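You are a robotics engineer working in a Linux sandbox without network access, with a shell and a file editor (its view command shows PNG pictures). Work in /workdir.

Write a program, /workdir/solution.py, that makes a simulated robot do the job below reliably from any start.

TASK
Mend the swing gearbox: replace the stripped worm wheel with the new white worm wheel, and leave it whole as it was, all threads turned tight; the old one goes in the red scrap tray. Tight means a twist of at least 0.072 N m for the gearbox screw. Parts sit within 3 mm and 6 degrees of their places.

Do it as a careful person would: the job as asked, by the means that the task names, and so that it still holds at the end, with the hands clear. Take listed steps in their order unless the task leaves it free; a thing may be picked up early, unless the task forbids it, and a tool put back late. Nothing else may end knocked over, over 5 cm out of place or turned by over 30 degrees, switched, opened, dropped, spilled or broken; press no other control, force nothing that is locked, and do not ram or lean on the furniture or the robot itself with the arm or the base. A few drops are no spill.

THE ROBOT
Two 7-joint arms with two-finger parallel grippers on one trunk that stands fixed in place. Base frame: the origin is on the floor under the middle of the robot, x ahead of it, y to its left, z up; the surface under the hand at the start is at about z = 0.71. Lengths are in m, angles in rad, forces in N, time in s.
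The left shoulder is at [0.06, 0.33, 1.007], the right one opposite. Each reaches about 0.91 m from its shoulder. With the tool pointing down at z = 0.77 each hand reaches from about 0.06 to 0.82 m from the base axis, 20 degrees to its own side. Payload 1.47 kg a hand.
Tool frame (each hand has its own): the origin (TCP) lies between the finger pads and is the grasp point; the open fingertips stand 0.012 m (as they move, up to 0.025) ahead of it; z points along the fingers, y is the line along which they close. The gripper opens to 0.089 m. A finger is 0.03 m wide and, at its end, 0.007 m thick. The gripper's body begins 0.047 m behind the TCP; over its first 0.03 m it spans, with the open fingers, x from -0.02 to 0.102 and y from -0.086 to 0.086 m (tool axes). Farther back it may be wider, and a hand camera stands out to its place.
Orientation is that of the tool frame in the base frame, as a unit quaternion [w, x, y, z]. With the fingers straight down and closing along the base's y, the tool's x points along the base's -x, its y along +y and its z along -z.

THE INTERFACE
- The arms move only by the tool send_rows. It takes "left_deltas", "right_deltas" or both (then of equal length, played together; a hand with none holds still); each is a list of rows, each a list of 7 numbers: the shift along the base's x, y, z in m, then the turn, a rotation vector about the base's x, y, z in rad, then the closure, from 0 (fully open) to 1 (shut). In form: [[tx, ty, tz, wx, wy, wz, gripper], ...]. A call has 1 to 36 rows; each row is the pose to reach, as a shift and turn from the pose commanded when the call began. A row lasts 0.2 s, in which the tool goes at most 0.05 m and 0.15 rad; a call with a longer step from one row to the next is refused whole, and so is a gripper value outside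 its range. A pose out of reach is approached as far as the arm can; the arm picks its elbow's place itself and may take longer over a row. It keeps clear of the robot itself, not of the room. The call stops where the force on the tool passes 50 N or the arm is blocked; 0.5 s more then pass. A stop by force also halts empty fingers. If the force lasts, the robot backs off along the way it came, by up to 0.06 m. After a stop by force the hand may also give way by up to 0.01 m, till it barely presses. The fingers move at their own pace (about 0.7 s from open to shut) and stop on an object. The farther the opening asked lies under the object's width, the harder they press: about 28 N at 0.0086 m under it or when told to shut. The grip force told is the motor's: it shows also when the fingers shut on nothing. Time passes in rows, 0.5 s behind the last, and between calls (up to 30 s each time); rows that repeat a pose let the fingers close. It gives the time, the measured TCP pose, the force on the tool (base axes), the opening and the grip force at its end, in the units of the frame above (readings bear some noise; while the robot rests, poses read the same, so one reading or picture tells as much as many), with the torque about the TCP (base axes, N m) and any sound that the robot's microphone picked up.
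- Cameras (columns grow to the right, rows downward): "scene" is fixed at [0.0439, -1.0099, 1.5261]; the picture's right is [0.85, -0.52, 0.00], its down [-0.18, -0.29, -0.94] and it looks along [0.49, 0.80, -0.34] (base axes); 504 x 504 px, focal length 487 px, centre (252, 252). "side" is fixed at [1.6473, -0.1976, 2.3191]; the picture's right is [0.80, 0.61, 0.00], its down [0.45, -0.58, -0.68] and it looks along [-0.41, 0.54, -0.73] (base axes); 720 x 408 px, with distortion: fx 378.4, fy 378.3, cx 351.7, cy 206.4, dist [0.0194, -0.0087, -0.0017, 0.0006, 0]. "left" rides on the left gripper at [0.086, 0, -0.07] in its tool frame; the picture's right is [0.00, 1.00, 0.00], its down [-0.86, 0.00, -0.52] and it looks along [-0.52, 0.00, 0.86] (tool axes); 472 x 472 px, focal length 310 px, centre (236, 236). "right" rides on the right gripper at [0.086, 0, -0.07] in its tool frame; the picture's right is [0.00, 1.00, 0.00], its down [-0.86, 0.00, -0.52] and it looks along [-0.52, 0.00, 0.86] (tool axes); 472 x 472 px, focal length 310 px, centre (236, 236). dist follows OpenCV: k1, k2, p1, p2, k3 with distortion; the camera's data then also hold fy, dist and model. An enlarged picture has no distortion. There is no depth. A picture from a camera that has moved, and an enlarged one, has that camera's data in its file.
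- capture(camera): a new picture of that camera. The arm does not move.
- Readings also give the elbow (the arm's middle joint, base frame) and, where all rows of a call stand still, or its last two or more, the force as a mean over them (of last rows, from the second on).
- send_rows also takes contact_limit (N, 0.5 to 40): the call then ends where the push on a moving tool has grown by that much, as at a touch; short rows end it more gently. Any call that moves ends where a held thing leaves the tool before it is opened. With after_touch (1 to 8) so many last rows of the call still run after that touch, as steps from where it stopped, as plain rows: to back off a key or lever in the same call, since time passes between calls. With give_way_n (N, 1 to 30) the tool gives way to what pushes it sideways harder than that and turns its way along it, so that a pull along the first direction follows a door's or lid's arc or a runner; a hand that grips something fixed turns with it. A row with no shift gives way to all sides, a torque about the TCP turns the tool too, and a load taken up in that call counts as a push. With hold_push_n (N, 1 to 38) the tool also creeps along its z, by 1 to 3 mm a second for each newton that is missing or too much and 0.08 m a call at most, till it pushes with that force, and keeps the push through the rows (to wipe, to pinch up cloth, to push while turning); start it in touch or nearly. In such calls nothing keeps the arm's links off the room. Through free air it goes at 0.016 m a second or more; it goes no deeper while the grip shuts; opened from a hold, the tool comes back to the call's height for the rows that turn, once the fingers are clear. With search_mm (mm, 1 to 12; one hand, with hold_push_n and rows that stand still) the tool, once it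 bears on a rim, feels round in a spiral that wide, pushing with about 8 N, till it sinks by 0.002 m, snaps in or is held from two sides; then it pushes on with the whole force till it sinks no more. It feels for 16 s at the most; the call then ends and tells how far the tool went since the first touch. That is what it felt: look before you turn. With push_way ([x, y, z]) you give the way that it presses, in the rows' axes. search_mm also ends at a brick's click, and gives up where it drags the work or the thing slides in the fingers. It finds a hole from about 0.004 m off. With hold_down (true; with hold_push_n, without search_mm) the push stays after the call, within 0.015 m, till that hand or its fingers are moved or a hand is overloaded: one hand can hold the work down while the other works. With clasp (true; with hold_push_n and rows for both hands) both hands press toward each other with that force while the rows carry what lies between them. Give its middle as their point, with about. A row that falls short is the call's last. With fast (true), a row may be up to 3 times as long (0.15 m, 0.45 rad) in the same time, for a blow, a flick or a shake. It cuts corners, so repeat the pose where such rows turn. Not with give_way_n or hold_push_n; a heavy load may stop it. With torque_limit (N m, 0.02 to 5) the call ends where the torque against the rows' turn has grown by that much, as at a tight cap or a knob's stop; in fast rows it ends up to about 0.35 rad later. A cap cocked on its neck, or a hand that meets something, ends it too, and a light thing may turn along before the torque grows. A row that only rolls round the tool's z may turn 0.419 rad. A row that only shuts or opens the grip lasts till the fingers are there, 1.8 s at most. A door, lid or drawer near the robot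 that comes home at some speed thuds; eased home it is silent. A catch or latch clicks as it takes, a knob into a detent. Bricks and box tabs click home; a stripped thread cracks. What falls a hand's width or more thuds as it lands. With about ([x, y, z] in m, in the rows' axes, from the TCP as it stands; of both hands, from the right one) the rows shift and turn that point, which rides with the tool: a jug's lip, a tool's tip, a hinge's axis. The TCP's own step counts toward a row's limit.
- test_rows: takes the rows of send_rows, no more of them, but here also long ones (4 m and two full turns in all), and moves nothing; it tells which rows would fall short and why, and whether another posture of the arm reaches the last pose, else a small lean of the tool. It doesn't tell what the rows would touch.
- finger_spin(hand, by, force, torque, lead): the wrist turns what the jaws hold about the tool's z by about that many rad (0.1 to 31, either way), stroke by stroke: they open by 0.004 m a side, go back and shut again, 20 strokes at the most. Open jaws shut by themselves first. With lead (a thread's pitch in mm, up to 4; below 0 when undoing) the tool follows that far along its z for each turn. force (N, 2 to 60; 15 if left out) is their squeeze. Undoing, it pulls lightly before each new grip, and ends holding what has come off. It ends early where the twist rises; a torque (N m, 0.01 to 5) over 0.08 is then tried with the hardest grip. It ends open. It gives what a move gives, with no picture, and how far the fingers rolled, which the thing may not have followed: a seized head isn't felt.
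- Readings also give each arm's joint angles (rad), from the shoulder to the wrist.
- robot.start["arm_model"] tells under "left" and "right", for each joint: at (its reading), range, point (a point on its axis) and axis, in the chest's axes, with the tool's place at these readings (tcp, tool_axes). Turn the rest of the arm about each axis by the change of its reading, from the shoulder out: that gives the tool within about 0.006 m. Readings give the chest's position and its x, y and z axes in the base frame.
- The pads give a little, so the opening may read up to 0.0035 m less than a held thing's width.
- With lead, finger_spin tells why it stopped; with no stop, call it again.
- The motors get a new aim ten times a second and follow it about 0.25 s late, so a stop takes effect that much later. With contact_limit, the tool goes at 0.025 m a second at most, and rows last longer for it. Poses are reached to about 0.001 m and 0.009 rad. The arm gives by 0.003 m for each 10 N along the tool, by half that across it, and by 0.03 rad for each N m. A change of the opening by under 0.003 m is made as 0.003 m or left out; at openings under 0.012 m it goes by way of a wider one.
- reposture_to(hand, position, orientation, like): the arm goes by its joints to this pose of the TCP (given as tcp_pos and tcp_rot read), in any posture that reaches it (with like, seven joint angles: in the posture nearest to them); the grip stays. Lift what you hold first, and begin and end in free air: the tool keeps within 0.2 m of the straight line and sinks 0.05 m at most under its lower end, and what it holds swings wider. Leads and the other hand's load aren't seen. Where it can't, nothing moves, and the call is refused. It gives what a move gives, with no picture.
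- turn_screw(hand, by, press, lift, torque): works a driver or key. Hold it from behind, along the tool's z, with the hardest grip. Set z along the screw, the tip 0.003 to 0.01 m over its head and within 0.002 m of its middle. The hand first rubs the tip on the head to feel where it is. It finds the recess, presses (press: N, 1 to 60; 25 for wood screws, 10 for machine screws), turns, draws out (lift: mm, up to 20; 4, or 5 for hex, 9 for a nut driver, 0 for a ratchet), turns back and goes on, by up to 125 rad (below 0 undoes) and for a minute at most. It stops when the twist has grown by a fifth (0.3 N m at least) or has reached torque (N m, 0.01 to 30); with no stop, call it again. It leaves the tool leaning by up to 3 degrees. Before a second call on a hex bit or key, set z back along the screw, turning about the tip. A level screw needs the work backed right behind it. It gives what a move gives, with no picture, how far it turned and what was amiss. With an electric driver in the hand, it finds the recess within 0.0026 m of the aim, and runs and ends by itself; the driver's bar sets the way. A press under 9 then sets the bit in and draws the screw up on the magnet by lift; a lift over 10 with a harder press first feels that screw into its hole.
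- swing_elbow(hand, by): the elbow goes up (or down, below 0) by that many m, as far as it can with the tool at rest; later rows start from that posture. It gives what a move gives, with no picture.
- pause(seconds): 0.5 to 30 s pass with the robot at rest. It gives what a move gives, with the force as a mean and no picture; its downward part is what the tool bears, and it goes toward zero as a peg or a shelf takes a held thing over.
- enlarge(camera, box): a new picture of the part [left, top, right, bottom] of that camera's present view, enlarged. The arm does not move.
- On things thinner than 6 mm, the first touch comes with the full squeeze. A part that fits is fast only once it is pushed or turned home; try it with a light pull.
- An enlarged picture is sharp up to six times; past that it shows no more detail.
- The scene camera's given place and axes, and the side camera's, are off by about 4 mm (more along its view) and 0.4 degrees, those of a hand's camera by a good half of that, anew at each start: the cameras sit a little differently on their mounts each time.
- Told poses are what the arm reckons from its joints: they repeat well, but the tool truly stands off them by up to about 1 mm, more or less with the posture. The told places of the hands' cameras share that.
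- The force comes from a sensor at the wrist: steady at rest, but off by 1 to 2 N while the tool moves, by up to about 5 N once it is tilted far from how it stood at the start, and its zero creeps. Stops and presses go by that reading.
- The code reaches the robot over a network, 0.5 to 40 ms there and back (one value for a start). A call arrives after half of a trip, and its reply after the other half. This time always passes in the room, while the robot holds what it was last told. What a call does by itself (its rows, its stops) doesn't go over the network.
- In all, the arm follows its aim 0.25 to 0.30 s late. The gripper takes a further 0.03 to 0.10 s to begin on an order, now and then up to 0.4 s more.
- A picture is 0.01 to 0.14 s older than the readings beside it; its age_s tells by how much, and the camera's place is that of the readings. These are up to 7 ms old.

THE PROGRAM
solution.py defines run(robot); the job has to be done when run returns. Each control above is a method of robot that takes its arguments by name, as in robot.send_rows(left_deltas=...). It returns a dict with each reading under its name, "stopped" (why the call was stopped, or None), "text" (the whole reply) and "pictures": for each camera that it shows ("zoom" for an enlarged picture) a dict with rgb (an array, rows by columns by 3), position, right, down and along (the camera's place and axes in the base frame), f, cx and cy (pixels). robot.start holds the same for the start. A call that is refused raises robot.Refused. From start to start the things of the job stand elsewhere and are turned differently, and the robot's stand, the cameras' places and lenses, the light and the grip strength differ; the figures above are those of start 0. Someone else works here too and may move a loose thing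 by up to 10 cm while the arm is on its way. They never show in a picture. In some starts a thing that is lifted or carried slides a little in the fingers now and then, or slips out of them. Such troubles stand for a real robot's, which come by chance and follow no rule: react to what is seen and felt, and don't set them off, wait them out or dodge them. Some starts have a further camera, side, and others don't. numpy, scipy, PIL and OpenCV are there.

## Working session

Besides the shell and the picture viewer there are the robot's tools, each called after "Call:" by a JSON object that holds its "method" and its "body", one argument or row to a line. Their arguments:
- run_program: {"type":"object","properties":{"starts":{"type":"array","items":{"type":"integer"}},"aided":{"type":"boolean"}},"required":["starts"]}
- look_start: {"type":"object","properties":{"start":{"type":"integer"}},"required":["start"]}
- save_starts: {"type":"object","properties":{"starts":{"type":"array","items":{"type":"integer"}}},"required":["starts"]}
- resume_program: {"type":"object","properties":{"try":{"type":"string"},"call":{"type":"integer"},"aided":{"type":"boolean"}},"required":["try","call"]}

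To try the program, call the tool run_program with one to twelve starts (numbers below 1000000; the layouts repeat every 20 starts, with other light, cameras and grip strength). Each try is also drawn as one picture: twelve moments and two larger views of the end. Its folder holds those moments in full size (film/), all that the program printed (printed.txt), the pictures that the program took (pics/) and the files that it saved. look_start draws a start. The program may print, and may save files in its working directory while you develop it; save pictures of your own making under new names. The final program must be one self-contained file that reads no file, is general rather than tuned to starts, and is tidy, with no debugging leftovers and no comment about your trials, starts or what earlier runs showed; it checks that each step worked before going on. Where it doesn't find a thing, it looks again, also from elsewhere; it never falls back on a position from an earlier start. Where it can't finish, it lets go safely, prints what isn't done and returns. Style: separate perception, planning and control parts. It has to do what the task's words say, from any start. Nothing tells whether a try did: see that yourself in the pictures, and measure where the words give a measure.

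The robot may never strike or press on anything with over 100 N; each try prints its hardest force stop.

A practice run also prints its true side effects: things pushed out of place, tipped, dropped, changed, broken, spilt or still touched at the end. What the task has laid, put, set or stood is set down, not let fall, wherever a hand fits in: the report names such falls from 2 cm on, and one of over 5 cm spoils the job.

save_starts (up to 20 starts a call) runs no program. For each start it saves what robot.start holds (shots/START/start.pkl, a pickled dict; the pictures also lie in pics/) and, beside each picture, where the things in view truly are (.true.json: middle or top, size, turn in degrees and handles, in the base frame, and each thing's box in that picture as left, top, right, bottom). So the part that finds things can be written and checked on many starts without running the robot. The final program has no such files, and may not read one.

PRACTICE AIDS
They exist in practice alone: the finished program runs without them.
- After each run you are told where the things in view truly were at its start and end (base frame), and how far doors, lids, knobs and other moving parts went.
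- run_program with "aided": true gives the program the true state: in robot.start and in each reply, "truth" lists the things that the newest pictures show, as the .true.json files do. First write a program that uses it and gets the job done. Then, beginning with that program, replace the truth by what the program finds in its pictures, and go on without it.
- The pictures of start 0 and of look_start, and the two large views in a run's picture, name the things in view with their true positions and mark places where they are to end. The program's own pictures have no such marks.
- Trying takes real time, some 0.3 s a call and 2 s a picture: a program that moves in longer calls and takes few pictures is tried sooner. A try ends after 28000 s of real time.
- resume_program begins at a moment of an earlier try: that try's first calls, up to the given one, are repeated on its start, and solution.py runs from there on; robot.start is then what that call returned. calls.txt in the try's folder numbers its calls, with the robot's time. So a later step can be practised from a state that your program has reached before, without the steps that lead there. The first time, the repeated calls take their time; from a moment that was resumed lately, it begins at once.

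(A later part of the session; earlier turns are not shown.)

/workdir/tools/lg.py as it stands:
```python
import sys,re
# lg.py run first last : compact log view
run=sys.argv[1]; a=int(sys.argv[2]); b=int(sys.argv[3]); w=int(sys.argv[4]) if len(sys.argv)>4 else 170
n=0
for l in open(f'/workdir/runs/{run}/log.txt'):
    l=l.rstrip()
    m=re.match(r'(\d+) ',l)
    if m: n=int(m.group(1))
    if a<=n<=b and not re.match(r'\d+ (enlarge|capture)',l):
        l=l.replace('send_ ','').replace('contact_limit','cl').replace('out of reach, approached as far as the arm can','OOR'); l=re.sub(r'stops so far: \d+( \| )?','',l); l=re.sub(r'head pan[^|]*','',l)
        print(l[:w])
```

```bash
cd /workdir; python tools/lg.py 035_start132 104 215 260 | cut -c1-260
```

```text
105 215 l 0.33 0.4498 0.9998 h0.417 F 0.1 0.5 0.4 Tz -0.01 o 0.0 J -0.4 -0.0 0.01 n=3
106 216 r 0.6552 -0.3001 0.8817 h-1.596 F 0.2 -0.6 -0.5 Tz 0.0 o 0.0 J 0.3 0.2 1.53 n=3
>> let_go>rest>rise
107 217 l 0.33 0.4498 0.9998 h0.417 F 0.1 0.5 0.3 Tz -0.01 o 0.0 J -0.4 -0.0 0.01 n=1
>> let_go>rest
108 218 l 0.33 0.4498 0.9998 h0.417 F 0.1 0.6 0.4 Tz -0.01 o 0.0 J -0.4 -0.0 0.01 n=1
109 218 repos l 0.33 0.4498 0.9998 h0.417 F 0.1 0.5 0.4 Tz -0.01 o 0.0 J -0.4 -0.0 0.01
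>> let_go>rest>rise
110 219 r 0.6547 -0.2999 0.9119 h-1.596 F -0.1 -0.4 -0.5 Tz 0.0 o 0.0 J 0.3 0.2 1.54 n=1
>> let_go>rest
111 222 r 0.3301 -0.4202 1.0015 h-1.596 F 0.2 -0.2 -0.6 Tz -0.01 o 0.0 J 0.2 -0.3 1.54 n=9
112 224 repos r 0.3302 -0.4199 0.9996 h-0.319 F 0.1 -0.5 -0.5 Tz 0.0 o 0.0 J -0.3 -0.0 0.01
## STEP 3 after call 112
>> take_out>retrieve>is_in_hole>inspect>sight_gearbox>sight>travel
113 228 r 0.6079 -0.1527 0.9171 h1.534 F 0.3 -0.3 -0.3 Tz -0.01 o 0.0 J 0.2 -0.1 -1.18 n=14
>> take_out>retrieve>is_in_hole>inspect>sight_gearbox>sight
## truth red scrap tray [0.622, 0.143, 0.722] -85.0 0
## truth screws [0.575, -0.133, 0.773] 0 [0.614, -0.223, 0.725] 180 [0.637, -0.136, 0.773] 0
## find_pattern [ 0.6107 -0.1051] 1.5251 sc [0.47 1.15 1.1 ] off [0.8 0.1 0.1]
>> take_out>retrieve>is_in_hole>inspect_rack>sight>travel
115 232 r 0.6559 -0.2989 0.8833 h-1.605 F 0.1 -0.4 -0.3 Tz -0.01 o 0.0 J 0.3 0.2 1.53 n=13
>> take_out>retrieve>is_in_hole>inspect_rack>sight
## find_pattern [ 0.657 -0.3477] -1.5708 sc [0.52 2.07 2.06] off [2.6 0.1 0.2]
>> take_out>retrieve>is_in_hole>inspect_rack>sight>travel
117 234 r 0.6148 -0.3207 0.8828 h-0.603 F 0.0 -0.7 -0.5 Tz -0.01 o 0.0 J 0.2 0.1 0.56 n=7
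>> take_out>retrieve>is_in_hole>inspect_rack>sight
## find_pattern [ 0.6576 -0.348 ] -1.5825 sc [0.53 2.12 2.04] off [2. 0.1 0.1]
>> take_out>retrieve>seize_fallen>locate_fallen>travel[screw]
119 237 r 0.64 -0.3453 0.8842 h1.247 F -0.1 -0.3 -0.6 Tz 0.0 o 0.0 J -0.1 -0.0 -1.26 n=8
>> take_out>retrieve>seize_fallen>locate_fallen[screw]
>> take_out>retrieve>seize_fallen>locate_fallen>travel[screw]
121 240 r 0.6268 -0.2617 0.8846 h-0.950 F 0.1 -0.6 -0.6 Tz 0.0 o 0.0 J 0.4 0.1 0.98 n=10
>> take_out>retrieve>seize_fallen>locate_fallen[screw]
## find_lying Lying(middle=([ 0.6518, -0.3055, 0.7206]), tilt=(3.141592653589793), direction=(-0.1111111111111111), score=0.5844124555587769)
>> take_out>retrieve>seize_fallen>locate_fallen>search_fallen>search>travel[screw]
123 245 r 0.6152 -0.3001 1.0321 h2.503 F 0.2 -0.4 -0.6 Tz 0.0 o 0.0 J -0.1 -0.1 -2.41 n=14
>> take_out>retrieve>seize_fallen>locate_fallen>search_fallen>search[screw]
## truth screws [0.614, -0.223, 0.725] 180 [0.637, -0.136, 0.773] 0
## find_oddments [([ 0.7802, -0.2161, 0.7145]), ([ 0.6202, -0.2221, 0.7145]), ([ 0.6592, -0.1131, 0.7145]), ([ 0.7182, -0.2541, 0.7145]), ([ 0.7902, -0.1901, 0.7145]), ([ 0.5672, -0.3021, 0.7145]), ([ 0.5962, -0.4851, 0.7145]), ([ 0.5572, -0.2691, 0.7145])]
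>> take_out>retrieve>seize_fallen>locate_fallen>search_fallen>search>recognise[screw]
## find_lying Lying(middle=([ 0.7804, -0.217 , 0.7126]), tilt=(3.141592653589793), direction=(0.0), score=0.8791571259498596)
## find_lying Lying(middle=([ 0.6191, -0.2235, 0.7126]), tilt=(3.141592653589793), direction=(-0.03703703703703704), score=1.9932069778442383)
## find_lying Lying(middle=([ 0.7128, -0.2552, 0.723 ]), tilt=(1.3439035240356338), direction=(4.611930129259331), score=0.8897555470466614)
## find_lying Lying(middle=([ 0.7879, -0.1764, 0.7126]), tilt=(3.141592653589793), direction=(0.1111111111111111), score=0.7170426249504089)
## find_lying Lying(middle=([ 0.5715, -0.3102, 0.723 ]), tilt=(1.3439035240356338), direction=(4.71238898038469), score=0.8414755463600159)
## find_lying Lying(middle=([ 0.5865, -0.4838, 0.715 ]), tilt=(1.3439035240356338), direction=(0.1374958881623959), score=0.5188125371932983)
## find_lying Lying(middle=([ 0.5538, -0.2603, 0.723 ]), tilt=(1.3439035240356338), direction=(1.7453292519943295), score=0.619680643081665)
>> take_out>retrieve>seize_fallen>locate_fallen>travel[screw]
132 252 r 0.6104 -0.271 0.8846 h1.389 F 0.4 -0.2 -0.7 Tz 0.01 o 0.0 J 0.0 -0.0 -1.25 n=8
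>> take_out>retrieve>seize_fallen>locate_fallen[screw]
>> take_out>retrieve>seize_fallen>locate_fallen>travel[screw]
134 254 r 0.5862 -0.1883 0.8844 h-0.808 F 0.2 -0.3 -0.5 Tz 0.0 o 0.0 J 0.4 0.0 1.04 n=10
>> take_out>retrieve>seize_fallen>locate_fallen[screw]
## find_lying Lying(middle=([ 0.6173, -0.2241, 0.7206]), tilt=(3.141592653589793), direction=(-0.07407407407407408), score=1.9201250076293945)
>> take_out>retrieve>seize_fallen>seize>travel[screw]
136 258 r 0.6175 -0.2241 0.781 h-1.646 F 0.6 -0.3 -0.2 Tz 0.0 o 0.0179 J 0.4 0.2 1.71 n=9
>> take_out>retrieve>seize_fallen>seize>touch[screw]
137 264 r 0.6173 -0.2244 0.7456 h-1.646 F 0.3 -0.7 -0.4 Tz 0.0 o 0.0179 J 0.4 0.2 1.7 n=24 cl=2 stopped in row 24 (right hand): touch
>> take_out>retrieve>seize_fallen>seize[screw]
138 264 r 0.6173 -0.2244 0.7466 h-1.646 F 0.1 -0.4 -0.6 Tz 0.0 o 0.0179 J 0.4 0.2 1.7 n=1
>> take_out>retrieve>seize_fallen>seize>grip>stay[screw]
139 266 r 0.6173 -0.2244 0.7466 h-1.646 F 0.1 -0.3 -0.5 Tz 0.0 o 0.009 J 0.4 0.2 1.7 n=3
>> take_out>retrieve>seize_fallen>seize>rise[screw]
140 267 r 0.617 -0.2245 0.777 h-1.646 F 0.5 -0.3 -0.6 Tz 0.0 o 0.009 J 0.4 0.2 1.71 n=4
>> take_out>retrieve>seize_fallen>turn_over>reachable>can_follow[screw]
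141 test_rows r every row is in reach
>> take_out>retrieve>seize_fallen>turn_over>lay>lean_over>travel[screw]
142 269 r 0.6172 -0.2236 0.9121 h-1.243 F 0.1 0.0 -0.7 Tz -0.01 o 0.0 J 0.4 0.1 1.37 n=27 heard: thud | stopped in row 9 (right hand): the held thing left the tool; the commanded pose is now the measured one
## TROUBLE what the right hand held has slipped from it
>>
## truth screws [0.605, -0.227, 0.721] 77 [0.637, -0.136, 0.773] 0
>> let_go>stay
145 271 l 0.33 0.45 1.0 h0.417 F -0.5 0.2 0.6 Tz -0.01 o 0.0 J -0.4 -0.0 0.01 n=3
146 272 r 0.6172 -0.2236 0.912 h-1.247 F 0.2 -0.3 -0.9 Tz 0.01 o 0.0 J 0.4 0.1 1.37 n=3
>> let_go>rest>rise
147 272 l 0.33 0.45 1.0 h0.417 F -0.6 0.2 0.6 Tz -0.01 o 0.0 J -0.4 -0.0 0.01 n=1
>> let_go>rest
148 273 l 0.33 0.45 1.0 h0.417 F -0.4 0.2 0.6 Tz -0.02 o 0.0 J -0.4 -0.0 0.01 n=1
149 274 repos l 0.33 0.45 1.0 h0.417 F -0.4 0.1 0.6 Tz -0.01 o 0.0 J -0.4 -0.0 0.01
>> let_go>rest>rise
150 275 r 0.6172 -0.2236 0.912 h-1.247 F 0.1 -0.1 -0.8 Tz 0.0 o 0.0 J 0.4 0.1 1.37 n=1
>> let_go>rest
151 278 r 0.3308 -0.4193 1.003 h-1.244 F 0.3 -0.4 -0.9 Tz -0.01 o 0.0 J 0.1 -0.2 1.18 n=9
152 280 repos r 0.3303 -0.4203 1.0003 h-0.325 F 0.3 -0.2 -1.0 Tz 0.0 o 0.0 J -0.3 -0.0 0.01
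>> take_out>retrieve>is_in_hole>inspect>sight_gearbox>sight>travel
153 284 r 0.6085 -0.1526 0.917 h1.528 F 0.2 -0.5 -0.6 Tz 0.0 o 0.0 J 0.2 -0.1 -1.17 n=14
>> take_out>retrieve>is_in_hole>inspect>sight_gearbox>sight
## truth screws [0.575, -0.133, 0.773] 0 [0.605, -0.227, 0.721] 77 [0.637, -0.136, 0.773] 0
## find_pattern [ 0.6108 -0.105 ] 1.5247 sc [0.51 1.12 1.11] off [0.8 0.1 0.1]
>> take_out>retrieve>is_in_hole>inspect_rack>sight>travel
155 288 r 0.6558 -0.2986 0.8816 h-1.599 F 0.3 -0.1 -0.8 Tz 0.01 o 0.0 J 0.3 0.2 1.53 n=13
>> take_out>retrieve>is_in_hole>inspect_rack>sight
## truth screws [0.605, -0.227, 0.721] 77 [0.637, -0.136, 0.773] 0
## find_pattern [ 0.6572 -0.3474] -1.5708 sc [0.52 2.11 2.03] off [2.6 0.1 0.2]
>> take_out>retrieve>is_in_hole>inspect_rack>sight>travel
157 291 r 0.6137 -0.32 0.8815 h-0.601 F 0.3 -0.6 -0.9 Tz 0.01 o 0.0 J 0.2 0.1 0.56 n=7
>> take_out>retrieve>is_in_hole>inspect_rack>sight
## find_pattern [ 0.6574 -0.3476] -1.5760 sc [0.53 2.2 2.13] off [2.1 0.1 0.1]
>> take_out>retrieve>seize_fallen>locate_fallen>travel[screw]
159 294 r 0.6091 -0.2708 0.8851 h1.387 F 0.0 -0.1 -1.0 Tz 0.01 o 0.0 J 0.0 -0.0 -1.25 n=9
>> take_out>retrieve>seize_fallen>locate_fallen[screw]
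>> take_out>retrieve>seize_fallen>locate_fallen>travel[screw]
161 297 r 0.5847 -0.1892 0.8848 h-0.804 F 0.1 -0.3 -0.9 Tz 0.0 o 0.0 J 0.4 0.0 1.03 n=10
>> take_out>retrieve>seize_fallen>locate_fallen[screw]
## find_lying Lying(middle=([ 0.6129, -0.2283, 0.723 ]), tilt=(1.3439035240356338), direction=(0.0), score=0.9258665442466736)
>> take_out>retrieve>seize_fallen>seize>travel[screw]
163 301 r 0.6238 -0.2284 0.78 h-0.002 F 0.0 -0.2 -0.8 Tz 0.02 o 0.0179 J 0.2 0.1 0.14 n=9
>> take_out>retrieve>seize_fallen>seize>touch[screw]
164 307 r 0.624 -0.2284 0.7457 h-0.002 F 1.0 -0.2 -0.3 Tz 0.0 o 0.0179 J 0.2 0.1 0.14 n=24 cl=2 stopped in row 24 (right hand): touch
>> take_out>retrieve>seize_fallen>seize[screw]
165 307 r 0.6237 -0.2282 0.7465 h-0.002 F 0.6 -0.1 -0.9 Tz 0.0 o 0.0179 J 0.2 0.1 0.14 n=1
>> take_out>retrieve>seize_fallen>seize>grip>stay[screw]
166 309 r 0.6238 -0.2282 0.7465 h-0.002 F 0.6 -0.2 -0.9 Tz -0.01 o 0.0094 J 0.2 0.1 0.14 n=3
>> take_out>retrieve>seize_fallen>seize>rise[screw]
167 310 r 0.6241 -0.2288 0.7769 h-0.002 F 0.2 -0.5 -1.2 Tz 0.0 o 0.0094 J 0.2 0.1 0.14 n=4
>> take_out>retrieve>reachable>can_follow
168 test_rows r every row is in reach
>> take_out>retrieve>lean_over>travel
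169 314 r 0.5965 -0.078 0.8404 h-0.040 F 0.1 -0.2 -1.0 Tz 0.0 o 0.0094 J 0.4 0.0 0.48 n=19
>> take_out>retrieve>lean_over
170 318 r 0.567 -0.0777 0.8337 h-0.041 F -3.7 -1.4 -1.5 Tz 0.24 o 0.0094 J 2.0 -0.3 2.13 n=10
171 320 r 0.5662 -0.077 0.8149 h-0.041 F -3.6 -2.0 -1.5 Tz 0.32 o 0.0094 J 2.0 -0.3 2.14 n=3
>> take_out>retrieve>feel_in>touch
172 321 r 0.5663 -0.0774 0.8068 h-0.039 F -3.3 -1.8 -0.5 Tz 0.31 o 0.009 J 2.0 -0.3 2.15 n=8 cl=2 stopped in row 4 (right hand): touch
>> take_out>retrieve>feel_in
173 322 r 0.5622 -0.0727 0.8101 h-0.041 F -3.3 -1.9 -1.4 Tz 0.31 o 0.009 J 2.0 -0.3 2.14 n=3
>> take_out>retrieve>feel_in>feel_down>touch
174 324 r 0.5624 -0.0724 0.807 h-0.039 F -3.4 -1.8 -0.8 Tz 0.32 o 0.009 J 2.0 -0.3 2.14 n=8 cl=2 stopped in row 5 (right hand): touch
>> take_out>retrieve>feel_in>feel_down
175 325 r 0.5634 -0.0731 0.8085 h-0.041 F -3.7 -1.8 -1.2 Tz 0.29 o 0.009 J 2.0 -0.3 2.13 n=3
>> take_out>retrieve>feel_in>feel_down>touch
176 326 r 0.5633 -0.0727 0.8071 h-0.039 F -3.7 -1.4 -1.0 Tz 0.27 o 0.009 J 2.0 -0.2 2.13 n=7 cl=2 stopped in row 4 (right hand): touch
>> take_out>retrieve>feel_in>feel_down
177 327 r 0.5629 -0.0715 0.8079 h-0.041 F -3.4 -1.8 -2.0 Tz 0.3 o 0.009 J 2.0 -0.2 2.13 n=3
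>> take_out>retrieve>feel_in>feel_down>touch
178 329 r 0.563 -0.0713 0.8068 h-0.039 F -3.2 -1.5 -1.5 Tz 0.28 o 0.009 J 2.0 -0.2 2.13 n=7 cl=2 stopped in row 4 (right hand): touch
>> take_out>retrieve>feel_in>feel_down
179 330 r 0.5616 -0.0718 0.8077 h-0.041 F -3.4 -1.9 -2.0 Tz 0.31 o 0.009 J 2.0 -0.2 2.13 n=3
>> take_out>retrieve>feel_in>feel_down>touch
180 331 r 0.5618 -0.0716 0.8069 h-0.039 F -3.3 -1.7 -1.3 Tz 0.29 o 0.009 J 2.0 -0.2 2.12 n=7 cl=2 stopped in row 4 (right hand): touch
>> take_out>retrieve>feel_in>feel_down
181 332 r 0.5611 -0.0725 0.8085 h-0.041 F -3.5 -2.2 -1.7 Tz 0.35 o 0.009 J 2.0 -0.2 2.12 n=3
>> take_out>retrieve>feel_in>feel_down>touch
182 334 r 0.5612 -0.0723 0.8066 h-0.040 F -3.4 -1.7 -1.1 Tz 0.3 o 0.009 J 2.0 -0.2 2.12 n=7 cl=2 stopped in row 4 (right hand): touch
>> take_out>retrieve>feel_in>feel_down
183 335 r 0.5621 -0.0729 0.8077 h-0.041 F -3.7 -2.1 -1.6 Tz 0.34 o 0.009 J 2.0 -0.2 2.12 n=3
>> take_out>retrieve>feel_in>feel_down>touch
184 336 r 0.5619 -0.073 0.807 h-0.041 F -3.5 -2.0 -1.2 Tz 0.36 o 0.009 J 2.0 -0.2 2.12 n=7 cl=2 stopped in row 5 (right hand): touch
>> take_out>retrieve>feel_in>feel_down
185 337 r 0.5631 -0.0733 0.8088 h-0.041 F -3.4 -1.8 -1.7 Tz 0.29 o 0.009 J 2.0 -0.2 2.11 n=3
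>> take_out>retrieve>feel_in>feel_down>touch
186 339 r 0.563 -0.0736 0.8069 h-0.041 F -3.4 -1.9 -1.5 Tz 0.33 o 0.009 J 2.0 -0.2 2.11 n=7 cl=2 stopped in row 4 (right hand): touch
>> take_out>retrieve>feel_in>feel_down
187 340 r 0.5634 -0.0725 0.8078 h-0.039 F -3.5 -2.0 -1.8 Tz 0.33 o 0.009 J 2.0 -0.2 2.11 n=3
>> take_out>retrieve>feel_in>feel_down>touch
188 341 r 0.5636 -0.0725 0.8067 h-0.041 F -3.6 -1.7 -1.2 Tz 0.31 o 0.009 J 2.0 -0.2 2.11 n=7 cl=2 stopped in row 4 (right hand): touch
>> take_out>retrieve>feel_in>feel_down
189 342 r 0.5636 -0.0711 0.808 h-0.039 F -3.6 -2.2 -1.7 Tz 0.36 o 0.009 J 2.0 -0.2 2.1 n=3
>> take_out>retrieve>feel_in>feel_down>touch
190 344 r 0.5636 -0.0715 0.8067 h-0.039 F -3.4 -1.6 -1.1 Tz 0.29 o 0.009 J 2.0 -0.2 2.1 n=7 cl=2 stopped in row 4 (right hand): touch
>> take_out>retrieve>feel_in>feel_down
191 345 r 0.5627 -0.0707 0.8087 h-0.041 F -3.6 -1.9 -1.3 Tz 0.31 o 0.009 J 2.0 -0.2 2.1 n=3
>> take_out>retrieve>feel_in>feel_down>touch
192 346 r 0.5632 -0.071 0.8068 h-0.039 F -3.5 -1.8 -1.1 Tz 0.31 o 0.009 J 2.0 -0.2 2.1 n=7 cl=2 stopped in row 5 (right hand): touch
>> take_out>retrieve>feel_in>feel_down
193 347 r 0.5619 -0.0703 0.8076 h-0.041 F -3.4 -1.8 -1.7 Tz 0.3 o 0.009 J 2.0 -0.2 2.09 n=3
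>> take_out>retrieve>feel_in>feel_down>touch
194 349 r 0.5622 -0.0704 0.8069 h-0.039 F -3.0 -1.9 -1.3 Tz 0.32 o 0.009 J 2.0 -0.2 2.09 n=7 cl=2 stopped in row 4 (right hand): touch
>> take_out>retrieve>feel_in>feel_down
195 350 r 0.5615 -0.0711 0.8087 h-0.041 F -3.4 -1.9 -1.7 Tz 0.31 o 0.009 J 2.0 -0.2 2.09 n=3
>> take_out>retrieve>feel_in>feel_down>touch
196 351 r 0.5615 -0.0708 0.8068 h-0.039 F -3.2 -1.8 -0.7 Tz 0.3 o 0.009 J 2.0 -0.2 2.09 n=7 cl=2 stopped in row 4 (right hand): touch
>> take_out>retrieve>feel_in>feel_down
197 352 r 0.561 -0.0718 0.8083 h-0.041 F -3.4 -2.0 -1.6 Tz 0.32 o 0.009 J 2.0 -0.2 2.09 n=3
>> take_out>retrieve>feel_in>feel_down>touch
198 354 r 0.5609 -0.0716 0.8067 h-0.041 F -3.4 -1.7 -0.9 Tz 0.28 o 0.009 J 2.0 -0.2 2.09 n=7 cl=2 stopped in row 4 (right hand): touch
>> take_out>retrieve>feel_in>feel_down
199 355 r 0.56 -0.0724 0.8078 h-0.041 F -3.2 -1.9 -1.8 Tz 0.31 o 0.009 J 2.0 -0.2 2.09 n=3
>> take_out>retrieve>feel_in>feel_down>touch
200 356 r 0.5603 -0.0725 0.8068 h-0.041 F -3.4 -1.8 -0.9 Tz 0.31 o 0.009 J 2.0 -0.2 2.08 n=7 cl=2 stopped in row 5 (right hand): touch
>> take_out>retrieve>feel_in>feel_down
201 357 r 0.5604 -0.0738 0.8086 h-0.039 F -3.4 -2.2 -1.7 Tz 0.34 o 0.009 J 2.0 -0.2 2.08 n=3
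>> take_out>retrieve>feel_in>feel_down>touch
202 359 r 0.5606 -0.0741 0.8067 h-0.041 F -3.3 -1.8 -1.2 Tz 0.3 o 0.009 J 2.0 -0.2 2.08 n=7 cl=2 stopped in row 4 (right hand): touch
>> take_out>retrieve>feel_in>feel_down
203 360 r 0.5613 -0.0743 0.8088 h-0.041 F -3.3 -2.0 -1.9 Tz 0.32 o 0.009 J 2.0 -0.2 2.08 n=3
>> take_out>retrieve>feel_in>feel_down>touch
204 361 r 0.5612 -0.0746 0.8066 h-0.041 F -3.5 -2.2 -1.3 Tz 0.37 o 0.009 J 2.0 -0.2 2.08 n=7 cl=2 stopped in row 4 (right hand): touch
>> take_out>retrieve>feel_in>feel_down
205 362 r 0.5621 -0.075 0.8086 h-0.041 F -3.8 -1.9 -2.0 Tz 0.31 o 0.009 J 2.0 -0.2 2.08 n=3
>> take_out>retrieve>feel_in>feel_down>touch
206 364 r 0.5622 -0.075 0.8067 h-0.041 F -3.6 -1.8 -1.3 Tz 0.32 o 0.009 J 2.0 -0.2 2.08 n=7 cl=2 stopped in row 4 (right hand): touch
>> take_out>retrieve>feel_in>feel_down
207 365 r 0.5627 -0.074 0.8078 h-0.039 F -3.8 -1.9 -1.8 Tz 0.31 o 0.009 J 2.0 -0.2 2.07 n=3
>> take_out>retrieve>feel_in>feel_down>touch
208 366 r 0.5628 -0.0742 0.8067 h-0.041 F -3.4 -1.6 -1.3 Tz 0.28 o 0.009 J 2.0 -0.2 2.07 n=7 cl=2 stopped in row 4 (right hand): touch
>> take_out>retrieve>feel_in>feel_down
209 367 r 0.5636 -0.0737 0.8079 h-0.039 F -3.3 -1.7 -1.7 Tz 0.29 o 0.009 J 2.0 -0.2 2.07 n=3
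>> take_out>retrieve>feel_in>feel_down>touch
210 369 r 0.5638 -0.0736 0.8067 h-0.039 F -3.4 -1.4 -1.4 Tz 0.25 o 0.009 J 2.0 -0.2 2.07 n=7 cl=2 stopped in row 4 (right hand): touch
## feel_down (False, (3.9))
>> take_out>retrieve>feel_in>rise
211 370 r 0.5638 -0.0739 0.9117 h-0.041 F -3.6 -1.8 -2.0 Tz 0.29 o 0.009 J 2.0 -0.4 1.91 n=3
## TROUBLE a screw does not go into its hole
>>
## truth screws [0.583, -0.076, 0.889] 2 [0.637, -0.136, 0.773] 0
>> let_go>stay
214 371 l 0.33 0.45 1.0 h0.417 F 0.0 0.5 0.2 Tz -0.01 o 0.0 J -0.4 -0.0 0.01 n=3
215 372 r 0.5637 -0.0736 0.9119 h-0.041 F -3.6 -1.8 -1.9 Tz 0.29 o 0.009 J 2.0 -0.4 1.91 n=3
>> let_go>park>lay>lean_over>travel[screw]
```

```bash
cd /workdir && python tools/lg.py 035_start132 216 520 200 | grep -v "^>>" | grep -v "n=3$\|cl=2 stopped in row [45] \| repos \|n=1$" | cut -c1-200 | head -120
```

```text
216 377 r 0.4777 -0.1216 0.7935 h1.523 F -0.1 -0.4 -1.2 Tz -0.01 o 0.009 J 0.8 0.1 -1.16 n=24
219 385 r 0.4788 -0.1216 0.7381 h1.523 F 0.0 -0.2 -0.5 Tz 0.0 o 0.009 J 0.7 0.2 -1.22 n=29 cl=2 stopped in row 27 (right hand): touch
221 388 r 0.4787 -0.1216 0.773 h1.523 F 0.0 -0.4 -1.2 Tz -0.01 o 0.0179 J 0.7 0.2 -1.18 n=4
222 389 r 0.4778 -0.122 0.9129 h1.523 F 0.0 -0.4 -1.3 Tz 0.01 o 0.0179 J 0.8 0.0 -1.08 n=4
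227 394 r 0.3297 -0.4196 1.0016 h1.182 F 0.1 -0.5 -1.4 Tz -0.01 o 0.0179 J 0.3 -0.4 -1.13 n=9
229 400 r 0.6088 -0.1526 0.9167 h1.526 F -0.1 -0.7 -1.2 Tz 0.0 o 0.0179 J 0.2 -0.1 -1.18 n=14
## truth brass clutch collar [0.608, -0.104, 0.795] -93.0 0
## truth screws [0.476, -0.138, 0.713] 77 [0.575, -0.133, 0.773] 0 [0.637, -0.136, 0.773] 0
## find_pattern [ 0.6108 -0.1052] 1.5287 sc [0.49 1.14 1.1 ] off [1. 0.1 0. ]
231 403 r 0.6559 -0.3002 0.883 h-1.602 F 0.0 -0.5 -0.9 Tz 0.0 o 0.0179 J 0.3 0.2 1.53 n=13
## truth screws [0.476, -0.138, 0.713] 77 [0.637, -0.136, 0.773] 0
## find_pattern [ 0.657 -0.3475] -1.5697 sc [0.5 2.16 2.05] off [2.7 0.1 0.1]
233 406 r 0.6148 -0.32 0.8827 h-0.599 F 0.1 -0.3 -0.2 Tz -0.01 o 0.0179 J 0.2 0.1 0.56 n=7
## find_pattern [ 0.6576 -0.3478] -1.5749 sc [0.54 2.13 2.12] off [1.8 0.1 0.1]
235 409 r 0.4809 -0.1801 0.8845 h1.640 F 0.1 -0.6 -1.2 Tz 0.0 o 0.0 J 0.1 -0.0 -1.29 n=11
237 412 r 0.4371 -0.1071 0.8845 h-0.555 F -0.3 -0.5 -1.1 Tz 0.0 o 0.0 J 0.2 -0.0 1.09 n=10
## find_lying Lying(middle=([ 0.4787, -0.1333, 0.715 ]), tilt=(1.3439035240356338), direction=(1.4967222527208224), score=0.9816092848777771)
239 416 r 0.4801 -0.1227 0.7724 h1.497 F -0.2 -0.2 -1.1 Tz 0.0 o 0.0179 J 0.2 -0.1 -0.95 n=12
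240 421 r 0.4795 -0.1221 0.7373 h1.497 F 0.1 -0.6 -1.2 Tz 0.01 o 0.0179 J 0.3 -0.2 -0.92 n=24 cl=2
242 424 r 0.4793 -0.122 0.7673 h1.497 F 0.1 -0.4 -1.2 Tz 0.0 o 0.009 J 0.2 -0.1 -0.94 n=4
243 test_rows r every row is in reach
244 429 r 0.5965 -0.0792 0.8391 h-0.044 F -0.2 -0.5 -1.5 Tz 0.0 o 0.009 J 0.4 -0.0 0.51 n=21
245 432 r 0.5683 -0.0779 0.8342 h-0.042 F -3.8 -1.8 -1.5 Tz 0.3 o 0.009 J 2.0 -0.4 2.22 n=10
## feel_down (False, (3.7))
## TROUBLE a screw does not go into its hole
## truth screws [0.583, -0.077, 0.89] 1 [0.637, -0.136, 0.773] 0
291 493 r 0.479 -0.1214 0.7924 h1.528 F 0.1 0.0 -1.3 Tz 0.0 o 0.009 J 0.7 0.1 -1.16 n=24
294 500 r 0.4785 -0.1213 0.7374 h1.528 F 0.0 -0.5 -1.1 Tz 0.0 o 0.009 J 0.7 0.2 -1.2 n=29 cl=2 stopped in row 26 (right hand): touch
296 503 r 0.4784 -0.1215 0.7725 h1.528 F 0.2 0.0 -1.0 Tz 0.01 o 0.0179 J 0.7 0.1 -1.17 n=4
297 505 r 0.478 -0.1216 0.9115 h1.528 F 0.2 -0.2 -1.4 Tz 0.0 o 0.0179 J 0.7 0.0 -1.08 n=4
302 510 r 0.3296 -0.4201 1.0022 h1.179 F 0.4 -0.1 -1.2 Tz 0.01 o 0.0179 J 0.3 -0.3 -1.15 n=9
304 515 r 0.609 -0.1526 0.9172 h1.531 F 0.2 -0.2 -1.3 Tz 0.0 o 0.0179 J 0.2 -0.1 -1.18 n=14
## truth screws [0.476, -0.137, 0.713] 77 [0.575, -0.133, 0.773] 0 [0.637, -0.136, 0.773] 0
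## find_pattern [ 0.6102 -0.105 ] 1.5289 sc [0.46 1.14 1.1 ] off [1.1 0.1 0.1]
306 519 r 0.6558 -0.2999 0.882 h-1.602 F 0.3 -0.2 -1.8 Tz 0.01 o 0.0179 J 0.3 0.2 1.53 n=13
## truth screws [0.476, -0.137, 0.713] 77 [0.637, -0.136, 0.773] 0
## find_pattern [ 0.6565 -0.3474] -1.5697 sc [0.49 2.18 2.07] off [2.6 0.1 0.2]
308 522 r 0.615 -0.3197 0.8832 h-0.599 F 0.2 0.1 -1.0 Tz 0.02 o 0.0179 J 0.2 0.1 0.56 n=7
## find_pattern [ 0.6578 -0.3471] -1.5829 sc [0.55 2.14 2.08] off [1.8 0.1 0.1]
310 525 r 0.4809 -0.1802 0.8838 h1.643 F 0.4 -0.1 -1.6 Tz 0.0 o 0.0 J 0.1 -0.0 -1.29 n=11
312 527 r 0.4366 -0.1073 0.8842 h-0.561 F -0.1 -0.6 -1.5 Tz 0.01 o 0.0 J 0.2 -0.0 1.1 n=10
## find_lying Lying(middle=([ 0.4783, -0.1328, 0.715 ]), tilt=(1.3439035240356338), direction=(1.5337592897578596), score=1.1115750074386597)
314 532 r 0.4789 -0.122 0.7725 h1.531 F 0.4 -0.2 -1.4 Tz 0.0 o 0.0179 J 0.3 -0.1 -0.98 n=12
315 537 r 0.4789 -0.1218 0.7377 h1.531 F 0.0 -0.2 -1.0 Tz 0.0 o 0.0179 J 0.3 -0.2 -0.95 n=24 cl=2
318 test_rows r every row is in reach
319 544 r 0.5962 -0.0784 0.8399 h-0.042 F 0.1 -0.2 -1.2 Tz 0.0 o 0.009 J 0.3 -0.1 0.53 n=21
320 548 r 0.5672 -0.0774 0.8345 h-0.041 F -3.3 -1.9 -1.9 Tz 0.33 o 0.009 J 2.0 -0.4 2.23 n=10
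## feel_down (False, (3.8))
## TROUBLE a screw does not go into its hole
## truth screws [0.583, -0.077, 0.89] 1 [0.637, -0.136, 0.773] 0
366 608 r 0.4793 -0.1219 0.7923 h1.528 F 0.3 -0.1 -1.2 Tz 0.0 o 0.009 J 0.7 0.1 -1.17 n=24
369 615 r 0.4785 -0.1212 0.738 h1.528 F -0.1 -0.7 -0.9 Tz 0.0 o 0.009 J 0.7 0.2 -1.21 n=29 cl=2 stopped in row 27 (right hand): touch
371 618 r 0.4786 -0.1221 0.7731 h1.528 F 0.0 -0.3 -1.2 Tz 0.0 o 0.0179 J 0.7 0.2 -1.18 n=4
372 619 r 0.4778 -0.122 0.9124 h1.528 F -0.3 -0.5 -2.0 Tz 0.01 o 0.0179 J 0.7 0.0 -1.08 n=4
377 625 r 0.3315 -0.4198 1.0014 h1.181 F 0.1 -0.4 -1.2 Tz 0.0 o 0.0179 J 0.3 -0.3 -1.14 n=9
379 632 r 0.6079 -0.1522 0.9161 h1.527 F -0.3 -0.3 -1.1 Tz 0.0 o 0.0179 J 0.2 -0.1 -1.18 n=14
## truth screws [0.476, -0.136, 0.713] 77 [0.575, -0.133, 0.773] 0 [0.637, -0.136, 0.773] 0
## find_pattern [ 0.6104 -0.105 ] 1.5290 sc [0.45 1.14 1.07] off [1.1 0.1 0.1]
381 636 r 0.6561 -0.2985 0.8829 h-1.605 F -0.5 -0.3 -1.4 Tz 0.0 o 0.0179 J 0.3 0.2 1.53 n=13
## truth screws [0.476, -0.136, 0.713] 77 [0.637, -0.136, 0.773] 0
## find_pattern [ 0.6572 -0.3477] -1.5708 sc [0.51 2.11 2.07] off [2.6 0.1 0.2]
383 638 r 0.6147 -0.32 0.8816 h-0.607 F -0.1 -0.2 -1.5 Tz 0.01 o 0.0179 J 0.2 0.1 0.57 n=7
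## find_pattern [ 0.6571 -0.3477] -1.5769 sc [0.53 2.13 2.06] off [2.3 0.1 0.2]
385 642 r 0.4807 -0.1802 0.8848 h1.639 F -0.3 -0.2 -1.4 Tz 0.0 o 0.0 J 0.1 -0.0 -1.29 n=11
387 644 r 0.4374 -0.1069 0.8848 h-0.561 F -0.2 -0.6 -1.1 Tz 0.01 o 0.0 J 0.2 0.0 1.09 n=10
## find_lying Lying(middle=([ 0.4785, -0.1317, 0.715 ]), tilt=(1.3439035240356338), direction=(1.5337592897578596), score=0.8975043296813965)
389 649 r 0.4789 -0.1201 0.7729 h1.534 F -0.2 -0.4 -1.2 Tz 0.0 o 0.0179 J 0.3 -0.1 -0.98 n=12
390 654 r 0.4792 -0.121 0.7372 h1.533 F -0.1 -0.3 -1.1 Tz 0.0 o 0.0179 J 0.3 -0.2 -0.95 n=24 cl=2 stopped in row 24 (right hand): touch
393 659 r 0.4788 -0.121 0.7676 h1.531 F 0.1 -0.1 -1.3 Tz 0.01 o 0.009 J 0.2 -0.1 -0.98 n=4
394 test_rows r every row is in reach
395 664 r 0.5953 -0.0787 0.8404 h-0.036 F 0.0 -0.5 -0.9 Tz 0.01 o 0.009 J 0.3 -0.1 0.52 n=21
396 666 r 0.5661 -0.0777 0.8339 h-0.039 F -4.0 -2.0 -1.8 Tz 0.33 o 0.009 J 1.4 -2.2 3.05 n=10
408 681 r 0.5616 -0.0727 0.8015 h-0.041 F -4.3 -1.6 -1.0 Tz 0.28 o 0.009 J 1.2 -2.2 3.05 n=6 cl=2 stopped in row 6 (right hand): touch
## feel_down (np.True_, (0.1))
410 684 r 0.5273 -0.0716 0.8088 h-0.041 F -3.8 -1.6 -2.0 Tz 0.27 o 0.0179 J 1.3 -2.2 3.03 n=4
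413 689 r 0.3291 -0.4201 1.0019 h-0.042 F -0.2 -0.2 -1.1 Tz 0.01 o 0.0179 J 0.9 -0.7 0.45 n=11
415 694 r 0.6081 -0.152 0.9175 h1.537 F 0.0 -0.3 -1.1 Tz 0.0 o 0.0179 J 0.2 -0.1 -1.19 n=14
## truth screws [0.575, -0.133, 0.773] 0 [0.578, -0.073, 0.778] 0 [0.637, -0.136, 0.773] 0
## find_pattern [ 0.6102 -0.1051] 1.5316 sc [1.07 1.13 1.09] off [0.4 0.4 0.1]
## find_pattern [ 0.6102 -0.105 ] 1.5327 sc [1.1 1.1 1.08] off [0.3 0.2 0.1]
419 699 r 0.5802 -0.0739 0.8213 h-0.808 F 0.0 -0.5 -0.4 Tz 0.0 o 0.0148 J 0.6 0.1 1.2 n=11
420 702 r 0.5804 -0.0743 0.8042 h-0.806 F -0.4 -0.4 -0.6 Tz 0.0 o 0.0148 J 0.6 0.1 1.2 n=8 cl=3 stopped in row 8 (right hand): touch
422 707 r 0.5799 -0.074 0.8048 h2.717 F -2.2 1.0 -1.2 Tz 0.0 o 0.009 J -0.0 -0.4 -2.0 n=16
423 713 r 0.58 -0.0739 0.8047 h2.708 F -2.0 0.7 -0.7 Tz 0.0 o 0.009 J -0.0 -0.4 -1.99 n=24
424 719 r 0.5796 -0.0739 0.8047 h2.716 F -2.9 1.3 -1.0 Tz 0.0 o 0.009 J 0.0 -0.4 -2.0 n=24
428 725 r 0.58 -0.0737 0.8113 h2.706 F -0.1 -0.4 -0.5 Tz 0.0 o 0.0 J 0.0 -0.4 -2.0 n=8 cl=2 stopped in row 8 (right hand): touch
430 729 r 0.3292 -0.4206 1.0019 h1.177 F 0.1 -0.6 -1.2 Tz 0.0 o 0.0 J -0.6 0.1 -1.63 n=11
## spin ((0, 1, 3), {1: 0.0, 2: 0.0, 0: 4.1})
432 735 r 0.6082 -0.1531 0.9169 h1.540 F -0.1 -0.6 -0.8 Tz 0.0 o 0.0 J 0.2 -0.1 -1.19 n=14
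## find_pattern [ 0.6103 -0.1051] 1.5328 sc [1.1 1.12 1.09] off [0.3 0.4 0. ]
434 738 r 0.5798 -0.074 0.8219 h-0.803 F -0.3 0.0 -1.1 Tz 0.0 o 0.0148 J 0.6 0.1 1.21 n=11
435 741 r 0.5804 -0.0736 0.8041 h-0.812 F -0.5 -0.6 -0.4 Tz 0.0 o 0.0148 J 0.6 0.1 1.21 n=8 cl=3 stopped in row 8 (right hand): touch
437 746 r 0.5803 -0.0744 0.8056 h2.706 F -0.5 -0.3 -1.2 Tz 0.0 o 0.009 J -0.0 -0.4 -1.99 n=16
438 752 r 0.5796 -0.0739 0.8049 h2.710 F -2.1 0.5 -1.4 Tz 0.01 o 0.009 J -0.0 -0.4 -1.99 n=24
439 758 r 0.5803 -0.0735 0.8054 h2.706 F -0.6 0.0 -1.0 Tz 0.0 o 0.009 J -0.0 -0.4 -1.99 n=24
443 764 r 0.5808 -0.0735 0.8109 h2.706 F -0.2 -0.4 -0.4 Tz 0.0 o 0.0 J -0.0 -0.4 -1.98 n=8 cl=2 stopped in row 8 (right hand): touch
445 768 r 0.331 -0.4194 1.0022 h1.179 F -0.5 -0.1 -0.9 Tz 0.0 o 0.0 J -0.6 0.1 -1.63 n=11
## spin ((0, 1, 3), {1: 0.0, 2: 0.0, 0: 3.8})
447 775 r 0.6087 -0.1537 0.9182 h1.531 F -0.4 -0.6 -1.0 Tz 0.0 o 0.0 J 0.2 -0.1 -1.19 n=14
## find_pattern [ 0.6102 -0.1047] 1.5306 sc [1.1 1.12 1.1 ] off [0.1 0.3 0.2]
449 778 r 0.5805 -0.0739 0.8209 h-0.806 F 0.0 -0.3 -0.9 Tz 0.01 o 0.0148 J 0.6 0.1 1.2 n=11
450 781 r 0.5802 -0.0739 0.8042 h-0.806 F -0.7 -0.6 -0.8 Tz 0.0 o 0.0148 J 0.6 0.1 1.2 n=8 cl=3 stopped in row 8 (right hand): touch
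452 786 r 0.5799 -0.0739 0.8055 h2.708 F -0.8 0.2 -0.9 Tz 0.0 o 0.009 J -0.0 -0.4 -1.99 n=16
453 792 r 0.5791 -0.0733 0.8052 h2.712 F -2.2 0.9 -1.2 Tz -0.01 o 0.009 J -0.0 -0.4 -1.99 n=24
454 798 r 0.58 -0.0736 0.8054 h2.714 F -0.1 -0.3 -0.9 Tz 0.0 o 0.009 J 0.0 -0.4 -2.0 n=24
455 805 r 0.5797 -0.074 0.8055 h2.712 F -1.1 0.2 -1.2 Tz -0.01 o 0.009 J -0.0 -0.4 -1.99 n=24
459 810 r 0.5801 -0.0738 0.8112 h2.712 F -0.3 -0.2 0.0 Tz 0.0 o 0.0 J -0.0 -0.4 -2.0 n=8 cl=2 stopped in row 8 (right hand): touch
461 815 r 0.3313 -0.4195 1.002 h1.177 F -0.2 -0.4 -1.1 Tz -0.01 o 0.0 J -0.6 0.1 -1.62 n=11
## spin ((0, 1, 4), {1: 0.0, 2: 0.0, 0: 4.0})
463 822 r 0.5661 -0.2161 0.879 h-1.596 F 0.1 -0.2 -1.0 Tz 0.0 o 0.0519 J -0.2 -0.2 1.94 n=12
## find_driver Driver(butt=([ 0.5651, -0.1924]), direction=-1.5754804249986374)
465 824 r 0.5658 -0.215 0.7909 h-1.582 F -0.1 -0.4 -0.7 Tz 0.0 o 0.0519 J -0.2 -0.3 2.0 n=6
466 829 r 0.5648 -0.2137 0.7488 h-1.582 F -0.5 -0.2 -0.9 Tz -0.01 o 0.0519 J -0.2 -0.3 2.04 n=14 cl=4
468 832 r 0.5651 -0.2141 0.7888 h-1.574 F -0.2 -0.6 -1.9 Tz 0.0 o 0.0331 J -0.2 -0.3 1.99 n=4
469 835 r 0.54 -0.3024 0.9524 h-1.576 F 0.2 -0.2 -1.7 Tz -0.01 o 0.0331 J -0.3 -0.0 1.66 n=13
470 838 r 0.5201 -0.1248 1.0706 h-1.555 F -4.6 0.5 -2.8 Tz -0.64 o 0.0331 J -0.4 1.4 0.88 n=13
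471 841 l 0.5201 0.1475 1.0197 h1.574 F 0.1 0.8 0.5 Tz -0.03 o 0.0601 J -0.3 -0.1 1.99 n=11
472 844 l 0.5202 0.0477 1.0 h-0.785 F -5.0 1.9 1.5 Tz 0.65 o 0.0601 J -0.5 1.5 0.69 n=12
474 848 l 0.5198 -0.1044 0.9998 h0.000 F -5.4 2.0 1.4 Tz 0.7 o 0.0601 J -0.2 1.7 0.64 n=9 cl=4
477 854 r 0.5203 -0.1123 1.0621 h-1.568 F -0.2 -0.4 -1.0 Tz 0.0 o 0.0554 J -0.2 -0.1 2.08 n=13
```

```bash
cd /workdir && python tools/lg.py 035_start132 596 660 220 | grep -v "^>>" | grep -v " repos \|n=1$" | cut -c1-220 | head -70; grep -h "## spin ((., 1" runs/033_start1*/log.txt | sed 's/## spin ((//' | awk -F'[,)]' '{k=$1; n=$3; match($0, k": [0-9.]+"); printf "%s:%s ", n, substr($0,RSTART+3,RLENGTH-3)}'
```

```text
596 1182 r 0.5805 -0.0735 0.8046 h2.706 F 0.2 0.0 -0.8 Tz 0.01 o 0.0148 J -0.2 -0.6 -1.87 n=3
598 1184 r 0.5803 -0.074 0.8212 h2.706 F 0.2 0.0 -1.0 Tz 0.0 o 0.0 J -0.2 -0.6 -1.88 n=3
599 1186 r 0.5805 -0.0737 0.8107 h2.706 F 0.0 -0.1 -0.1 Tz 0.01 o 0.0 J -0.2 -0.6 -1.88 n=8 cl=2 stopped in row 8 (right hand): touch
600 1188 r 0.5807 -0.0736 0.9123 h2.708 F -0.1 -0.3 -0.6 Tz 0.0 o 0.0 J -0.2 -0.5 -1.96 n=3
601 1191 r 0.3307 -0.4196 1.0017 h1.179 F 0.3 -0.3 -0.4 Tz 0.01 o 0.0 J -0.9 0.3 -1.79 n=11
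## spin ((0, 1, 5), {1: 0.0, 2: 0.0, 0: 3.6})
603 1198 r 0.5649 -0.2157 0.879 h-1.599 F 0.5 -0.1 -0.8 Tz 0.01 o 0.0519 J -0.2 -0.2 1.94 n=12
## truth screws [0.576, -0.133, 0.773] 0 [0.578, -0.073, 0.778] 0 [0.638, -0.136, 0.773] 0
## find_driver Driver(butt=([ 0.5667, -0.1923]), direction=-1.5962315111924374)
605 1200 r 0.5654 -0.2146 0.7905 h-1.596 F 0.2 -0.1 -0.8 Tz 0.0 o 0.0519 J -0.2 -0.3 2.01 n=6
606 1204 r 0.5657 -0.2146 0.7483 h-1.596 F 0.5 -0.4 -0.7 Tz 0.0 o 0.0519 J -0.1 -0.3 2.04 n=14 cl=4
607 1206 r 0.5658 -0.2137 0.7485 h-1.596 F 0.1 -0.6 -0.7 Tz 0.0 o 0.0335 J -0.1 -0.3 2.04 n=3
608 1207 r 0.5661 -0.2138 0.7881 h-1.596 F 0.3 -0.2 -0.8 Tz 0.01 o 0.0304 J -0.2 -0.3 2.01 n=5
609 1208 r 0.5637 -0.2112 0.7949 h-1.596 F 0.1 -0.7 -0.8 Tz 0.0 o 0.0 J -0.2 -0.3 2.01 n=10 stopped in row 1 (right hand): the held thing left the tool; the commanded pose is now the measured one
## TROUBLE what the right hand held has slipped from it
## truth blue screwdriver [0.561, -0.291, 0.733] -93.0 22
612 1209 l 0.3297 0.4499 1.0003 h0.415 F -0.1 0.8 0.9 Tz -0.03 o 0.0601 J -0.4 -0.0 0.0 n=3
613 1210 r 0.5637 -0.2112 0.7949 h-1.596 F 0.2 -0.7 -0.8 Tz 0.0 o 0.0 J -0.2 -0.3 2.01 n=3
617 1214 r 0.5628 -0.2113 0.9118 h-1.596 F 0.4 -0.4 -1.0 Tz 0.0 o 0.0 J -0.2 -0.1 1.91 n=3
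618 1216 r 0.3297 -0.4203 1.0025 h-1.596 F 0.5 -0.2 -0.6 Tz 0.01 o 0.0 J -0.4 0.1 1.22 n=9
620 1222 r 0.6081 -0.1525 0.9168 h1.531 F 0.3 -0.5 -0.7 Tz 0.0 o 0.0 J 0.2 -0.1 -1.18 n=14
## find_pattern [ 0.6104 -0.1048] 1.5328 sc [1.1 1.12 1.09] off [0.2 0.3 0.1]
622 1225 r 0.5804 -0.0737 0.8212 h-0.801 F 0.2 -0.1 -0.5 Tz 0.0 o 0.0148 J 0.6 0.1 1.2 n=11
623 1227 r 0.5807 -0.0738 0.8041 h-0.810 F -0.2 -0.5 0.2 Tz 0.0 o 0.0148 J 0.6 0.1 1.21 n=8 cl=3 stopped in row 8 (right hand): touch
625 1232 r 0.58 -0.0742 0.805 h2.710 F 0.8 -0.4 -1.2 Tz 0.0 o 0.009 J -0.0 -0.4 -2.0 n=16
626 1238 r 0.58 -0.0739 0.805 h2.706 F -0.1 -0.1 -0.8 Tz 0.01 o 0.009 J -0.0 -0.4 -1.98 n=24
627 1244 r 0.5804 -0.0737 0.8057 h2.710 F 0.4 0.0 -0.8 Tz 0.0 o 0.009 J 0.0 -0.4 -2.0 n=24
628 1251 r 0.5808 -0.0739 0.8047 h2.708 F 0.2 -0.4 -0.8 Tz 0.0 o 0.009 J -0.0 -0.4 -1.99 n=24
629 1252 r 0.5806 -0.074 0.8051 h2.706 F 0.4 -0.2 -0.6 Tz 0.0 o 0.0148 J -0.0 -0.4 -1.99 n=3
631 1254 r 0.5806 -0.0736 0.8209 h2.706 F 0.4 -0.8 -0.7 Tz 0.0 o 0.0 J -0.0 -0.4 -2.0 n=3
632 1256 r 0.5808 -0.0738 0.8112 h2.706 F 0.4 -0.5 -0.2 Tz 0.0 o 0.0 J -0.0 -0.4 -2.0 n=8 cl=2 stopped in row 8 (right hand): touch
633 1257 r 0.58 -0.0744 0.9119 h2.708 F 0.8 -0.7 -1.3 Tz 0.0 o 0.0 J -0.0 -0.3 -2.06 n=3
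634 1260 r 0.3293 -0.4203 1.0019 h1.179 F 0.4 -0.7 -0.6 Tz -0.01 o 0.0 J -0.6 0.1 -1.62 n=11
## spin ((0, 1, 4), {1: 0.0, 2: 0.0, 0: 4.1})
636 1266 r 0.6089 -0.153 0.9165 h1.534 F 0.3 -0.3 -0.8 Tz -0.01 o 0.0 J 0.2 -0.1 -1.18 n=14
## truth screws [0.576, -0.133, 0.773] 0 [0.579, -0.073, 0.778] 0 [0.638, -0.136, 0.773] 0
## find_pattern [ 0.6105 -0.1052] 1.5293 sc [1.1 1.1 1.08] off [0.4 0.3 0.2]
638 1269 r 0.5807 -0.0735 0.8215 h-0.815 F 0.2 -0.5 -0.4 Tz -0.01 o 0.0148 J 0.6 0.1 1.22 n=11
639 1272 r 0.5807 -0.0736 0.8041 h-0.815 F 0.3 -1.0 0.2 Tz -0.01 o 0.0148 J 0.6 0.1 1.21 n=8 cl=3 stopped in row 8 (right hand): touch
641 1277 r 0.5807 -0.074 0.8052 h2.710 F -2.4 -0.2 -0.7 Tz -0.01 o 0.009 J -0.0 -0.4 -2.0 n=16
642 1283 r 0.58 -0.0737 0.8054 h2.714 F -1.7 0.3 -0.9 Tz -0.01 o 0.009 J -0.0 -0.4 -1.99 n=24
643 1290 r 0.5804 -0.0736 0.8051 h2.714 F 0.1 -0.8 -0.5 Tz 0.0 o 0.009 J -0.0 -0.4 -1.98 n=24
644 1291 r 0.5805 -0.0738 0.805 h2.712 F 0.3 -0.8 -0.8 Tz 0.0 o 0.0148 J -0.0 -0.4 -1.98 n=3
646 1293 r 0.581 -0.074 0.8211 h2.712 F 0.4 -0.4 -0.9 Tz -0.01 o 0.0 J -0.0 -0.4 -2.0 n=3
647 1295 r 0.5812 -0.0736 0.8111 h2.712 F 0.1 -0.5 -0.3 Tz 0.0 o 0.0 J -0.0 -0.4 -1.99 n=8 cl=2 stopped in row 8 (right hand): touch
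648 1296 r 0.5806 -0.074 0.9126 h2.710 F 0.3 0.0 -1.0 Tz 0.0 o 0.0 J -0.1 -0.3 -2.06 n=3
649 1299 r 0.329 -0.4199 1.0021 h1.179 F 0.1 -0.1 -1.2 Tz 0.0 o 0.0 J -0.6 0.1 -1.64 n=11
## spin ((0, 1, 3), {1: 0.0, 2: 0.0, 0: 4.0})
651 1305 r 0.6079 -0.1528 0.9162 h1.531 F 0.4 -0.7 -0.8 Tz 0.0 o 0.0 J 0.2 -0.1 -1.18 n=14
## find_pattern [ 0.6109 -0.105 ] 1.5327 sc [1.1 1.1 1.1] off [0.1 0.3 0.2]
653 1308 r 0.5809 -0.0741 0.8211 h-0.808 F 0.4 -0.8 -0.4 Tz 0.0 o 0.0148 J 0.6 0.1 1.21 n=11
654 1311 r 0.5813 -0.0737 0.8042 h-0.808 F 0.2 -0.7 -0.1 Tz 0.01 o 0.0148 J 0.6 0.1 1.2 n=8 cl=3 stopped in row 8 (right hand): touch
656 1316 r 0.5813 -0.0737 0.8057 h2.708 F 0.8 -0.5 -0.9 Tz 0.0 o 0.009 J -0.0 -0.4 -2.0 n=16
657 1322 r 0.5806 -0.0738 0.8055 h2.710 F -0.6 0.0 -1.2 Tz 0.01 o 0.009 J -0.0 -0.4 -1.99 n=24
658 1328 r 0.5809 -0.0738 0.8057 h2.706 F 0.2 -0.6 -0.8 Tz 0.0 o 0.009 J -0.0 -0.4 -1.98 n=24
659 1330 r 0.5809 -0.0737 0.8048 h2.706 F 0.2 -0.2 -1.0 Tz 0.0 o 0.0148 J -0.0 -0.4 -1.98 n=3
 11:5.0  11:5.0  11:5.0  11:5.0  11:4.9  11:4.7  11:5.0  11:4.7  11:4.6  11:4.3  11:4.8  11:4.6  11:5.0  11:5.0  11:4.8  11:4.8  11:5.0  11:4.7  11:4.9  11:4.9  11:4.7  11:4.7  11:4.9  11:4.7  11:4.9  11:4.7  11:4.8  11:4.8  11:4.8  11:4.8  11:5.0  11:5.0  11:5.0  11:4.8  11:4.7  11:4.8 
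```

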